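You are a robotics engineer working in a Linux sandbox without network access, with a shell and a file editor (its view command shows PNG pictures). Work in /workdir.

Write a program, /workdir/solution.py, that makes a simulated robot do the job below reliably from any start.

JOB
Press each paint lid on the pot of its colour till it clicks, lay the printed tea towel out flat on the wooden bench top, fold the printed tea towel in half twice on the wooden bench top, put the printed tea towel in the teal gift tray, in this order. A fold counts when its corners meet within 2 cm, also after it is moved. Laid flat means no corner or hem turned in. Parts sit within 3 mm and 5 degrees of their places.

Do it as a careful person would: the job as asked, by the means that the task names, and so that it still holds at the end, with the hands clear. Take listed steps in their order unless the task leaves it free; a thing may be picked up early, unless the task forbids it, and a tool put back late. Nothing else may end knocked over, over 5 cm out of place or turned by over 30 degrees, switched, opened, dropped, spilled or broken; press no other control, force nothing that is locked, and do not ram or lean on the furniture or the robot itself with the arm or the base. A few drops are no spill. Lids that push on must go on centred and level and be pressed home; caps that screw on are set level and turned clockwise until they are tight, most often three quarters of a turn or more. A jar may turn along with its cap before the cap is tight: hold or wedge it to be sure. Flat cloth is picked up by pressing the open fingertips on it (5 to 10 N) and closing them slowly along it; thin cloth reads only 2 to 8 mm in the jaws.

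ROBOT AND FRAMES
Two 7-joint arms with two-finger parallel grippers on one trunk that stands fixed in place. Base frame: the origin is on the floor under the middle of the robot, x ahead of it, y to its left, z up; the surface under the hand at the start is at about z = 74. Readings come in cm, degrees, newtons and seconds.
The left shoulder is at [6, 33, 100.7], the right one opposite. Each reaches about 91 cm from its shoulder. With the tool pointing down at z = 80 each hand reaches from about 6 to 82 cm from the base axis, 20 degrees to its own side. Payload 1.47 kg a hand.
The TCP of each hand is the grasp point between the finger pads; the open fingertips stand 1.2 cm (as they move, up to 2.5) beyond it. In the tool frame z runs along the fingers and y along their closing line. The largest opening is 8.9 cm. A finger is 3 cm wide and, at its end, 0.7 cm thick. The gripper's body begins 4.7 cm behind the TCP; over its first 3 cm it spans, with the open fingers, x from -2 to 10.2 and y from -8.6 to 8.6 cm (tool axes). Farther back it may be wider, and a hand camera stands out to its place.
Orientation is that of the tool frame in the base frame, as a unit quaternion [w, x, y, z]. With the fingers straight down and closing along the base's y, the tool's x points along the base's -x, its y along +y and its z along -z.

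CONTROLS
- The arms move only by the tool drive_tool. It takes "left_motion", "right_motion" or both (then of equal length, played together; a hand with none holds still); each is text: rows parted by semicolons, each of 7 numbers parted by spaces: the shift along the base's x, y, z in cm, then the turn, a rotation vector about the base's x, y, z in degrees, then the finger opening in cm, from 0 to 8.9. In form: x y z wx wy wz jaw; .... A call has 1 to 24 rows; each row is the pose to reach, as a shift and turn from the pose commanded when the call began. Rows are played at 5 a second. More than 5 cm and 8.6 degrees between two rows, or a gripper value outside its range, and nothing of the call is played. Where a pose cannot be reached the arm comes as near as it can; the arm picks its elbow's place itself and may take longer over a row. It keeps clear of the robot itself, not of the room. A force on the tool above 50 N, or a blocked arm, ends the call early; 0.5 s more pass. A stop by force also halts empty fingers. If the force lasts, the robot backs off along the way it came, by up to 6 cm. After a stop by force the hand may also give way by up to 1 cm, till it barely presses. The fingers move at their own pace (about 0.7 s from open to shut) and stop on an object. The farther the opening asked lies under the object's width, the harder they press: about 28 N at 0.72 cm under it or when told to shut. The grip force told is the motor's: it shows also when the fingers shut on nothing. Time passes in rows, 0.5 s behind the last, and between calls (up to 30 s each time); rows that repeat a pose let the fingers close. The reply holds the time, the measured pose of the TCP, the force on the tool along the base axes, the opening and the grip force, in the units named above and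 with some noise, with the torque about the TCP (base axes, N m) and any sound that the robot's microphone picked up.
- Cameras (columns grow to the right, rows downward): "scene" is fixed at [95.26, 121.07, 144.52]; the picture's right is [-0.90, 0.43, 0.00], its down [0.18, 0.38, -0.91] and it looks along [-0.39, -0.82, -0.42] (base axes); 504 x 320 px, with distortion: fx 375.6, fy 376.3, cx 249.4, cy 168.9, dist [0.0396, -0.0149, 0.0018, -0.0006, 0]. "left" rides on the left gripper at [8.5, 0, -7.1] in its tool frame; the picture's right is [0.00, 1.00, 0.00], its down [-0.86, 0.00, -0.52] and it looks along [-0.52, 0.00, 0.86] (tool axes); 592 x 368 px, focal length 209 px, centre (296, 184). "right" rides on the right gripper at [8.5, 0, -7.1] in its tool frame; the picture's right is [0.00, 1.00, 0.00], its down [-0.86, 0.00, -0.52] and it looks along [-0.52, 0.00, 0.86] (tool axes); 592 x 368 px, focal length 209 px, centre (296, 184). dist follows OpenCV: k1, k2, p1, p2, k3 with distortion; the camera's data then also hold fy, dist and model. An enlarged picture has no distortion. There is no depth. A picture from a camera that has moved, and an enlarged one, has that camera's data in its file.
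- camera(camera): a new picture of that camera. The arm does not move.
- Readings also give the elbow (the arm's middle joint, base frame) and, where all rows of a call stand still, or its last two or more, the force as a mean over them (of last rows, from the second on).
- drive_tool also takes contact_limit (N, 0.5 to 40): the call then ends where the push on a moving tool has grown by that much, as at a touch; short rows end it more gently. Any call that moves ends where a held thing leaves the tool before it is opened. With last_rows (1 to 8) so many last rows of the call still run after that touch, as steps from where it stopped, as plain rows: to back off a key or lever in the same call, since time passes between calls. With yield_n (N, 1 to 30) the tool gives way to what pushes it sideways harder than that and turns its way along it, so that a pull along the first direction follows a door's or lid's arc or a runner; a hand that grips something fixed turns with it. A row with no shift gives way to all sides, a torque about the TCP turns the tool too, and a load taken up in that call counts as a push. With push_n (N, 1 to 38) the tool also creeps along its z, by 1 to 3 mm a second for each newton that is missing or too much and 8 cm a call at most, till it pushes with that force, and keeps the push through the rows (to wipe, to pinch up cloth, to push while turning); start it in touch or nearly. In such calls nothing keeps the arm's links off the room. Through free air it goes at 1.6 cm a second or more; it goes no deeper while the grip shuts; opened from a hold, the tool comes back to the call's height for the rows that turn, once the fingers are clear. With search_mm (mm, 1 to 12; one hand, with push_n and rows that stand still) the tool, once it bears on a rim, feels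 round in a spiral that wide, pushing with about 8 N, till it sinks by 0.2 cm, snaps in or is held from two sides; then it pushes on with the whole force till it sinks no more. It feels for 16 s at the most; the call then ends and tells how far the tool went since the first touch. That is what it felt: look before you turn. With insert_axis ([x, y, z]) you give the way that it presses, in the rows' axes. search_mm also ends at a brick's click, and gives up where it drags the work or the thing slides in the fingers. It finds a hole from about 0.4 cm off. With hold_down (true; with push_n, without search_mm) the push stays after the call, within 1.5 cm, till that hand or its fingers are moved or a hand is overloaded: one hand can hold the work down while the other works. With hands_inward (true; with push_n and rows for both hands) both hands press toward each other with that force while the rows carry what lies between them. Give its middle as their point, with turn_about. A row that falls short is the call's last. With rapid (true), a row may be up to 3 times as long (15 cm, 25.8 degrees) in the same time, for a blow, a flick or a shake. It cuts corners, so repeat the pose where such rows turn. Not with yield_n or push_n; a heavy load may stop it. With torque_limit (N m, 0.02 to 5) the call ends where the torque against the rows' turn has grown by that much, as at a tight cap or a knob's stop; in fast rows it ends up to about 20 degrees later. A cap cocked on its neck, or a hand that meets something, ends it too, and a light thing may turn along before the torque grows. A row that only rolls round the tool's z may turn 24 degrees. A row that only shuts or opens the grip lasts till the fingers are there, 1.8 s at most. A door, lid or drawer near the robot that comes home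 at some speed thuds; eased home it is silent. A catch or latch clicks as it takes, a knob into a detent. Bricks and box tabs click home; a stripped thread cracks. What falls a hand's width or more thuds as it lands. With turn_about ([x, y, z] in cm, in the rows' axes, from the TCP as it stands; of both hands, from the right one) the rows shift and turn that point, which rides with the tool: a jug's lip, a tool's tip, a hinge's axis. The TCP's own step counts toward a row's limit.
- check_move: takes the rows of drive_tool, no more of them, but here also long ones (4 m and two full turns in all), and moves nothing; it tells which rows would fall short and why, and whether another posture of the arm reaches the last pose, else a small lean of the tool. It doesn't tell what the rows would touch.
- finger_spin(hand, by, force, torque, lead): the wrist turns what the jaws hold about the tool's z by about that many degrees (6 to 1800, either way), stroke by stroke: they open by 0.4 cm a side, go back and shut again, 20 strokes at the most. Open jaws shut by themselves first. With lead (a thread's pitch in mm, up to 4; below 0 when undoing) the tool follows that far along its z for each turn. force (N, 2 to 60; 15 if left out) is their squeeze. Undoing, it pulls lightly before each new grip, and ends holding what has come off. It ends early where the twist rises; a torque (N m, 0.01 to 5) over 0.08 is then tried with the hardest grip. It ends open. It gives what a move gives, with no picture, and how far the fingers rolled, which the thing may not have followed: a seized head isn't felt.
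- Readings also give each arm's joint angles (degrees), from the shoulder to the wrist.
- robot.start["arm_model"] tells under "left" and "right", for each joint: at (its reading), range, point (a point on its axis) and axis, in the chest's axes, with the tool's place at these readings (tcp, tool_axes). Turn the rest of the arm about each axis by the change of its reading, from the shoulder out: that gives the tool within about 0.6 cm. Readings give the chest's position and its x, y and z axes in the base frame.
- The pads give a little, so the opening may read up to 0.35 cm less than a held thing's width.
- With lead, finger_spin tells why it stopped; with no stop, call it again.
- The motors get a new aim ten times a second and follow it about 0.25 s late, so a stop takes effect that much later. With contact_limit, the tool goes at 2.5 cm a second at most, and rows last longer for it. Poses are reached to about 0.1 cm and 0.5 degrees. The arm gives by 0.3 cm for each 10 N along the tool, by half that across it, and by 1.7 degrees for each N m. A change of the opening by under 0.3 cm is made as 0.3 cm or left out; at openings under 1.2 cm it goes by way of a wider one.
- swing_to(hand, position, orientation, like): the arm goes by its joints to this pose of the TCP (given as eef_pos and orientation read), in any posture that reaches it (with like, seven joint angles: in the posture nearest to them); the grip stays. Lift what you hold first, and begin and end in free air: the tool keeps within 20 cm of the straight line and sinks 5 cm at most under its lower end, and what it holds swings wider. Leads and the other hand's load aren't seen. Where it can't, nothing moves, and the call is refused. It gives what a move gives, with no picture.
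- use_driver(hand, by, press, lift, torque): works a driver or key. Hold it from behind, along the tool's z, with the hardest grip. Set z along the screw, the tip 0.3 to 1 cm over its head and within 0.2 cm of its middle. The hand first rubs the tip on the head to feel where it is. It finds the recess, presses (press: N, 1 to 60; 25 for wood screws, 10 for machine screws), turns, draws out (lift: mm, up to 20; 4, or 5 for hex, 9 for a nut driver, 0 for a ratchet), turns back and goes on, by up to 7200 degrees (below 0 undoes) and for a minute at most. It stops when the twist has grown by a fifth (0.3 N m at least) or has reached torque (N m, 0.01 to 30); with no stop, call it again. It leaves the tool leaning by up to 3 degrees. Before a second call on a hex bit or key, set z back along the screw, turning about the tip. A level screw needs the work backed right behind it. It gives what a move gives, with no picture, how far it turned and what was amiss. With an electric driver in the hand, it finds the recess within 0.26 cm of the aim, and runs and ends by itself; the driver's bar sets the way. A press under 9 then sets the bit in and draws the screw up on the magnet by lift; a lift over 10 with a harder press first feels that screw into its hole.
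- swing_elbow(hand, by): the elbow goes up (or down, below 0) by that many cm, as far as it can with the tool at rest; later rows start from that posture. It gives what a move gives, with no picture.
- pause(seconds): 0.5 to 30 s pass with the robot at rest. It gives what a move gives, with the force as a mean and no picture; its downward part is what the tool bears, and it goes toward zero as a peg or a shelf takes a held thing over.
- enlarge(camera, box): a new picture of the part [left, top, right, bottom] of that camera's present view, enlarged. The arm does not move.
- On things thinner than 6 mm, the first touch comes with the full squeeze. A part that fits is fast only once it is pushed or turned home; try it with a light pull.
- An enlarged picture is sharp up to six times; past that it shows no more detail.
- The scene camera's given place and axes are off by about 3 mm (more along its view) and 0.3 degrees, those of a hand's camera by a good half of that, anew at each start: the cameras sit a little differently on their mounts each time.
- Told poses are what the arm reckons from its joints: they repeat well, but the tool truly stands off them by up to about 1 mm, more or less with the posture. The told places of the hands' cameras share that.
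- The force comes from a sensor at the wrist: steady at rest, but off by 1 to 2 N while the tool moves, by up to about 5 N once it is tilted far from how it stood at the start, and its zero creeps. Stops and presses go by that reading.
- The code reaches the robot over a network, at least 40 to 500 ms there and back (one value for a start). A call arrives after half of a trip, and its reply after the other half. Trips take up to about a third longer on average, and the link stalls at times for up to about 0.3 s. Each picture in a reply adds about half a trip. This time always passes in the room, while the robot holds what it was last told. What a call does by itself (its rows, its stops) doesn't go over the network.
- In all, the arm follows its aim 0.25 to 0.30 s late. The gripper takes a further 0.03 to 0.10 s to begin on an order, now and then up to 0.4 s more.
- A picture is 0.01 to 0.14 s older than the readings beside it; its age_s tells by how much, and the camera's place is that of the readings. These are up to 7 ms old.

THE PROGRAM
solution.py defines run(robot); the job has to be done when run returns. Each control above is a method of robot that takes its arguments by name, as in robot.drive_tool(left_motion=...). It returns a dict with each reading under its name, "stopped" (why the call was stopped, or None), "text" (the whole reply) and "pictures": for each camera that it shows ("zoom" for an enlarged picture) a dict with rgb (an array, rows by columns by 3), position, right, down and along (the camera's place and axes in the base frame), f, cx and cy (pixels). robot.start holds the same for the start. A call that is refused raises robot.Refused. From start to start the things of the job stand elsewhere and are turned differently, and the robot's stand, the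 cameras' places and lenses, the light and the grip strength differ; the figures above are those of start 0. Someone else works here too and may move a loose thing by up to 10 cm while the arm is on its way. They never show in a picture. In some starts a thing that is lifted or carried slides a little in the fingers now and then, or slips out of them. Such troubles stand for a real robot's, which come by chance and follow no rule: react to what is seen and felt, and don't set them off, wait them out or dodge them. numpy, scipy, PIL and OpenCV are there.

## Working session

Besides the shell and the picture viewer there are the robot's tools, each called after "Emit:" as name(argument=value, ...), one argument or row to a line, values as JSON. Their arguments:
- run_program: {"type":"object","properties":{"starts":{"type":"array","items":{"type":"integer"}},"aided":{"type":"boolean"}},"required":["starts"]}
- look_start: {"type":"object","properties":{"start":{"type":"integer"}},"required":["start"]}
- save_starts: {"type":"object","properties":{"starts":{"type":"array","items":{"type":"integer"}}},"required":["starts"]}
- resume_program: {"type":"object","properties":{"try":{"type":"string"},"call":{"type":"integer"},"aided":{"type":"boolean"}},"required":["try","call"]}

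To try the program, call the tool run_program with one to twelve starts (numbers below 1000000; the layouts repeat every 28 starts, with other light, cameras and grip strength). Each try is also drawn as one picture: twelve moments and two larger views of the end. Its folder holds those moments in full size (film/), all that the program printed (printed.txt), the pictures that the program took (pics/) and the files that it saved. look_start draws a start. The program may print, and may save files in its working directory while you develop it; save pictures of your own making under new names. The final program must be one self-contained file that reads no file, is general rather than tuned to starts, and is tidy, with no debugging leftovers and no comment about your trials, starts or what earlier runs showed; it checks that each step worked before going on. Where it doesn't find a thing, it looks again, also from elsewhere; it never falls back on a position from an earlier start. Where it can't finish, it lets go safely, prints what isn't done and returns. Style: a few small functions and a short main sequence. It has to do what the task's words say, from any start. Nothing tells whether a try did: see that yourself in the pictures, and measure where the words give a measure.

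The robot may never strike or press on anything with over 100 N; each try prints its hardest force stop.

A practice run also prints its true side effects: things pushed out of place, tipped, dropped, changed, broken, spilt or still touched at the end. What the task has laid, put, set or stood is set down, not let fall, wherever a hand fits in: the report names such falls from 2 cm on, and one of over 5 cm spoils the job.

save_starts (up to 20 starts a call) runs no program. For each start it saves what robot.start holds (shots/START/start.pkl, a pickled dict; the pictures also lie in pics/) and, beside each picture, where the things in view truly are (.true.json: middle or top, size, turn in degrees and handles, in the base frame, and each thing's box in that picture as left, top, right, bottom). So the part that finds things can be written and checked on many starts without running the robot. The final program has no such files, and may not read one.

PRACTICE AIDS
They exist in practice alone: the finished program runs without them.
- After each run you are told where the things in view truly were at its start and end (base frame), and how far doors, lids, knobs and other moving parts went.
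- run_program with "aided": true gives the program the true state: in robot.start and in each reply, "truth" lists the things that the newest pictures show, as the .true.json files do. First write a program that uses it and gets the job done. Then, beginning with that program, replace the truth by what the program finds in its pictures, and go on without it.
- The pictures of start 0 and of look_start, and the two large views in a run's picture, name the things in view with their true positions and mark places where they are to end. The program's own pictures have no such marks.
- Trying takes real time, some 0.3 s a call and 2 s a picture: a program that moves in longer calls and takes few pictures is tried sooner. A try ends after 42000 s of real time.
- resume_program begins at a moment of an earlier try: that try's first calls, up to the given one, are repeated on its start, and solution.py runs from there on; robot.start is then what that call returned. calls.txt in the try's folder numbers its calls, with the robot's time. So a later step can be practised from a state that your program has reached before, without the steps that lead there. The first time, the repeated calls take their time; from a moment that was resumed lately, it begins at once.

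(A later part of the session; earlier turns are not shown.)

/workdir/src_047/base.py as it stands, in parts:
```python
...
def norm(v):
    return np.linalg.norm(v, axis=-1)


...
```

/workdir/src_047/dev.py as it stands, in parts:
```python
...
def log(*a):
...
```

```bash
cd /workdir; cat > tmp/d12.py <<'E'
import re,glob,numpy as np,sys
def tw(l): return np.array([list(map(float,t.split())) for t in re.findall(r'\(([-\d. ]+)\)',l.split('TW')[1].split('xy')[0])])
def f(v): return '('+' '.join('%4.1f'%x for x in v)+')'
for d in sorted(sum((glob.glob(f'/workdir/runs/{r}_start*') for r in sys.argv[1].split(',')),[])):
    L=open(d+'/log.txt').read().split('\n'); o=None; st=0
    for i,l in enumerate(L):
        if l.startswith('VIEW_flat'):
            st=0
            if l.split()[2]=='True':
                c=tw(l); m=c.mean(0); o=[int(np.argmax((c-m)[:,:2]@v)) for v in ((1,-1),(-1,-1),(-1,1),(1,1))]
        if l.startswith('ENDS 2'): st=2
        if st==2 and l.startswith('TAILS'):
            e=np.array(eval(re.findall(r'\[.*?\]',l)[0])); e2=np.array(eval(re.findall(r'\[.*?\]',l)[1])); u=(e-e2)/np.linalg.norm(e-e2); R=np.array([u,[u[1],-u[0]]]).T; print(d[-12:],'turn %.0f'%np.degrees(np.arctan2(u[1],u[0])))
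        if st==2 and l.startswith(('TAILS','SLID','LOOSE','JUDGE')):
            c=tw(l)[o]; r=np.c_[(c[:,:2]-e)@R,c[:,2]]
            print('    %-6s'%l.split()[0],' '.join(f(p) for p in r),l.split('TW')[0][5:] if l.startswith('SLID') else '')
        if l.startswith('JUDGE'): st=0
E
python tmp/d12.py 047
```

```text
047_start580 turn 4
    TAILS  ( 0.5 -0.4  0.1) ( 0.4 -0.2  1.8) (-0.2 -9.5  9.9) (-0.1 -9.6  7.0) 
    SLID   ( 0.9 -0.7  0.1) ( 1.3 -0.4  1.4) (-0.4 -2.7  3.6) (-0.4 -2.9  0.9) [-4.07, -4.02] 
    LOOSE  ( 0.9 -0.6  0.1) ( 1.4 -0.4  1.3) (-0.4  1.1  0.6) (-0.1 -0.8  1.8) 
    JUDGE  ( 0.9 -0.8  0.1) ( 1.6 -0.5  1.1) (-0.1  1.1  0.1) (-0.0 -0.2  1.2) 
047_start584 turn 5
    TAILS  (-0.1  0.2  0.1) (-1.3 -1.1  0.4) (-0.7 -9.2  7.1) (-1.5 -9.4  7.4) 
    SLID   ( 0.0  0.1  0.1) (-1.3 -0.8  0.3) ( 0.3 -3.2  1.0) (-0.5 -3.3  1.3) [0.0, 0.0] 
    LOOSE  (-0.1  0.2  0.1) (-1.1 -0.3  0.2) ( 0.1 -1.2  2.7) (-0.2 -1.9  1.2) 
    JUDGE  ( 0.1  0.0  0.1) (-0.9 -0.3  0.3) ( 0.8 -0.0  1.7) ( 0.1 -1.8  0.8) 
047_start585 turn 4
    TAILS  (-0.2  0.2  0.7) (-1.6  0.1  0.7) (-1.4 -9.9  8.3) (-1.5 -10.9  6.5) 
    SLID   (-0.1  0.3  0.3) (-1.4  0.3  0.7) (-0.7 -3.0  2.3) (-0.8 -4.1  0.6) [-4.77, -3.91] 
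    LOOSE  ( 0.1  0.4  0.1) (-1.3  0.3  0.5) (-0.3  0.5  1.5) (-0.2 -2.6  2.7) 
    JUDGE  ( 0.2  0.2  0.1) (-1.2  0.1  0.4) (-0.1  0.5  0.9) ( 0.8 -0.4  1.4) 
047_start587 turn 5
    TAILS  (-0.4  0.1  0.2) (-1.6 -1.2  2.0) (-0.8 -9.6  7.1) (-2.0 -9.7  7.3) 
    SLID   (-0.4  0.1  0.2) (-2.1 -1.6  1.0) ( 0.6 -2.8  1.2) (-0.7 -2.9  1.3) [0.0, 0.0] 
    LOOSE  (-0.4  0.1  0.2) (-0.4 -0.5  1.5) ( 0.5 -0.7  2.3) (-0.8 -1.7  1.1) 
    JUDGE  (-0.4 -0.0  0.2) (-0.1 -0.3  1.0) ( 1.0 -0.2  1.5) (-0.6 -1.6  1.0) 
047_start587 turn 3
    TAILS  (-0.7  0.4  0.1) (-2.3 -0.3  2.2) ( 0.6 -10.3  8.2) ( 1.0 -11.7  6.8) 
    SLID   (-0.8  0.8  0.1) (-0.7  0.5  1.1) (-1.0 -2.8  2.1) (-0.6 -4.0  0.8) [-4.25, -4.28] 
    LOOSE  (-0.7  0.8  0.1) (-0.5  0.5  0.6) (-0.5  0.6  2.0) (-0.6 -0.2  2.6) 
    JUDGE  (-0.4  0.6  0.1) (-0.4  0.3  0.6) (-0.3  1.0  0.8) (-0.2  0.7  1.2) 
047_start589 turn 6
    TAILS  (-0.1  0.1  0.8) (-2.0 -0.6  1.3) (-0.9 -10.5  8.0) (-1.5 -10.5  7.7) 
    SLID   ( 0.0  0.4  0.1) (-1.5 -0.5  1.3) ( 0.5 -3.4  2.0) (-0.0 -3.4  1.6) [0.0, 0.0] 
    LOOSE  (-0.2  0.5  0.2) (-1.2  0.0  1.2) ( 0.4 -0.1  1.9) (-1.4 -0.7  1.9) 
    JUDGE  (-0.1  0.4  0.1) (-0.7  0.3  0.9) ( 0.4  0.2  1.4) (-1.1  0.0  1.2) 
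047_start592 turn 6
    TAILS  (-0.5 -0.2  0.6) ( 0.2 -0.2  0.9) (-1.0 -9.6  9.8) (-1.8 -9.7  6.9) 
    SLID   (-0.6 -0.1  0.7) ( 0.0 -0.2  1.1) ( 0.7 -2.9  3.8) (-0.1 -2.9  0.9) [0.0, 0.0] 
    LOOSE  (-0.5 -0.0  0.5) ( 0.1  0.1  0.7) ( 1.0  0.3  1.0) (-0.6 -1.8  2.2) 
    JUDGE  (-0.4 -0.1  0.3) ( 0.2 -0.1  0.5) ( 0.8  0.2  0.7) (-2.6 -0.3  1.6) 
047_start595 turn 8
    TAILS  (-0.1 -0.2  0.8) (-0.5 -0.3  0.8) (-1.5 -10.5  9.6) (-1.1 -10.3  7.6) 
    SLID   ( 0.1  0.0  0.4) (-0.3  0.1  0.5) (-0.8 -3.1  3.6) (-0.1 -2.6  2.1) [-4.42, -4.24] 
    LOOSE  (-0.0 -0.2  0.3) (-0.4 -0.2  0.4) ( 0.3  1.4  0.4) ( 0.1 -1.4  0.9) 
    JUDGE  (-0.1  0.4  0.2) (-0.5  0.4  0.4) ( 0.1  2.3  0.1) ( 0.2 -1.0  0.6) 
047_start595 turn 10
    TAILS  (-0.2  0.0  0.1) (-0.5 -0.9  0.8) (-0.1 -9.8  7.3) ( 0.1 -9.9  6.7) 
    SLID   (-0.0  0.1  0.1) (-0.6 -0.2  0.9) ( 0.1 -3.1  1.6) ( 0.3 -3.0  1.1) [0.0, 0.0] 
    LOOSE  (-0.1  0.2  0.1) (-0.5  0.0  0.4) (-0.1  0.0  1.8) (-0.2 -1.0  2.0) 
    JUDGE  ( 0.5 -0.3  0.1) ( 0.2 -0.4  0.4) ( 0.7 -0.0  1.3) ( 0.7 -0.5  1.5) 
047_start601 turn 11
    TAILS  (-0.4  0.5  0.1) (-0.0 -0.1  1.2) ( 0.2 -9.6  9.7) ( 0.6 -9.6  8.0) 
    SLID   (-0.4  0.5  0.1) ( 0.1 -0.3  1.1) (-0.6 -2.6  4.1) (-0.3 -2.7  2.4) [-3.4, -0.23] 
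    LOOSE  (-0.4  0.5  0.1) ( 0.4  0.0  0.6) (-0.6  1.9  0.8) (-0.6 -0.5  1.2) 
    JUDGE  (-0.3  0.3  0.1) ( 0.4 -0.2  0.6) (-0.3  1.8  0.5) (-0.2 -0.1  0.7) 
047_start608 turn 5
    TAILS  ( 0.1  0.0  1.2) (-1.3 -0.7  1.6) (-1.1 -10.0  9.6) (-0.4 -10.0  7.7) 
    SLID   ( 0.5 -0.0  0.6) (-0.6 -0.8  1.4) (-0.8 -2.8  3.5) ( 0.0 -2.8  1.7) [-4.11, -4.33] 
    LOOSE  ( 0.3  0.0  0.6) (-0.4 -0.5  0.9) (-0.7  0.1  1.7) (-0.3 -1.3  1.3) 
    JUDGE  ( 0.4 -0.2  0.5) (-0.3 -0.7  0.7) (-0.5  0.1  1.4) (-0.3 -1.5  1.1) 
047_start612 turn 3
    TAILS  ( 0.6 -0.7  0.8) ( 0.6 -0.6  2.5) (-0.8 -9.1  9.1) ( 0.2 -9.1  7.1) 
    SLID   ( 0.7 -0.8  0.7) ( 1.9 -0.8  1.2) (-1.0 -3.2  3.0) ( 0.0 -3.3  1.0) [-4.25, -4.27] 
    LOOSE  ( 0.9 -0.8  0.6) ( 1.8 -0.8  1.4) (-0.1  1.1  1.5) (-0.1 -1.8  2.3) 
    JUDGE  ( 1.2 -1.0  0.4) ( 2.1 -1.1  1.0) ( 0.5  1.4  0.6) ( 0.6 -0.5  1.6) 
047_start613 turn 4
    TAILS  (-0.2  0.4  0.2) (-1.4  0.1  1.9) ( 0.4 -8.8  7.8) (-0.7 -8.7  7.1) 
    SLID   (-0.1  0.4  0.1) (-0.3 -0.1  1.3) ( 0.5 -3.2  1.9) (-0.6 -3.2  1.2) [0.23, 0.42] 
    LOOSE  ( 0.0  0.4  0.1) (-0.2  0.1  0.6) ( 0.6  0.7  1.2) (-0.6 -1.6  0.9) 
    JUDGE  (-0.1  0.4  0.1) (-0.3  0.1  0.5) ( 0.7  0.8  0.9) ( 0.1 -0.6  0.7) 
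```

```bash
cd /workdir; ls; ls src; wc -l src/*.py
```

```text
pics
runs
shots
solution.py
src
src_012
src_013
src_019
src_021
src_022
src_025
src_027
src_028
src_029
src_030
src_034
src_037
src_038
src_039
src_040
src_041
src_042
src_045
src_047
start0
tmp
tools
base.py
cloth.py
clothsee.py
dev.py
devcloth.py
dry.py
e1.py
e10.py
e11.py
e12.py
e13.py
e14.py
e15.py
e16.py
e17.py
e18.py
e19.py
e2.py
e20.py
e21.py
e22.py
e23.py
e24.py
e25.py
e26.py
e27.py
e28.py
e3.py
e4.py
e5.py
e6.py
e7.py
e8.py
e9.py
geom.py
lids.py
lidsee.py
   210 src/base.py
   597 src/cloth.py
   130 src/clothsee.py
    73 src/dev.py
    44 src/devcloth.py
    98 src/dry.py
    17 src/e1.py
    57 src/e10.py
   115 src/e11.py
   114 src/e12.py
   119 src/e13.py
   152 src/e14.py
   121 src/e15.py
    10 src/e16.py
    19 src/e17.py
    35 src/e18.py
     9 src/e19.py
    18 src/e2.py
   114 src/e20.py
    12 src/e21.py
    48 src/e22.py
    66 src/e23.py
    77 src/e24.py
    65 src/e25.py
    62 src/e26.py
    95 src/e27.py
   129 src/e28.py
   132 src/e3.py
   167 src/e4.py
   107 src/e5.py
    22 src/e6.py
    26 src/e7.py
   289 src/e8.py
    96 src/e9.py
    66 src/geom.py
   163 src/lids.py
    92 src/lidsee.py
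  3766 total
```

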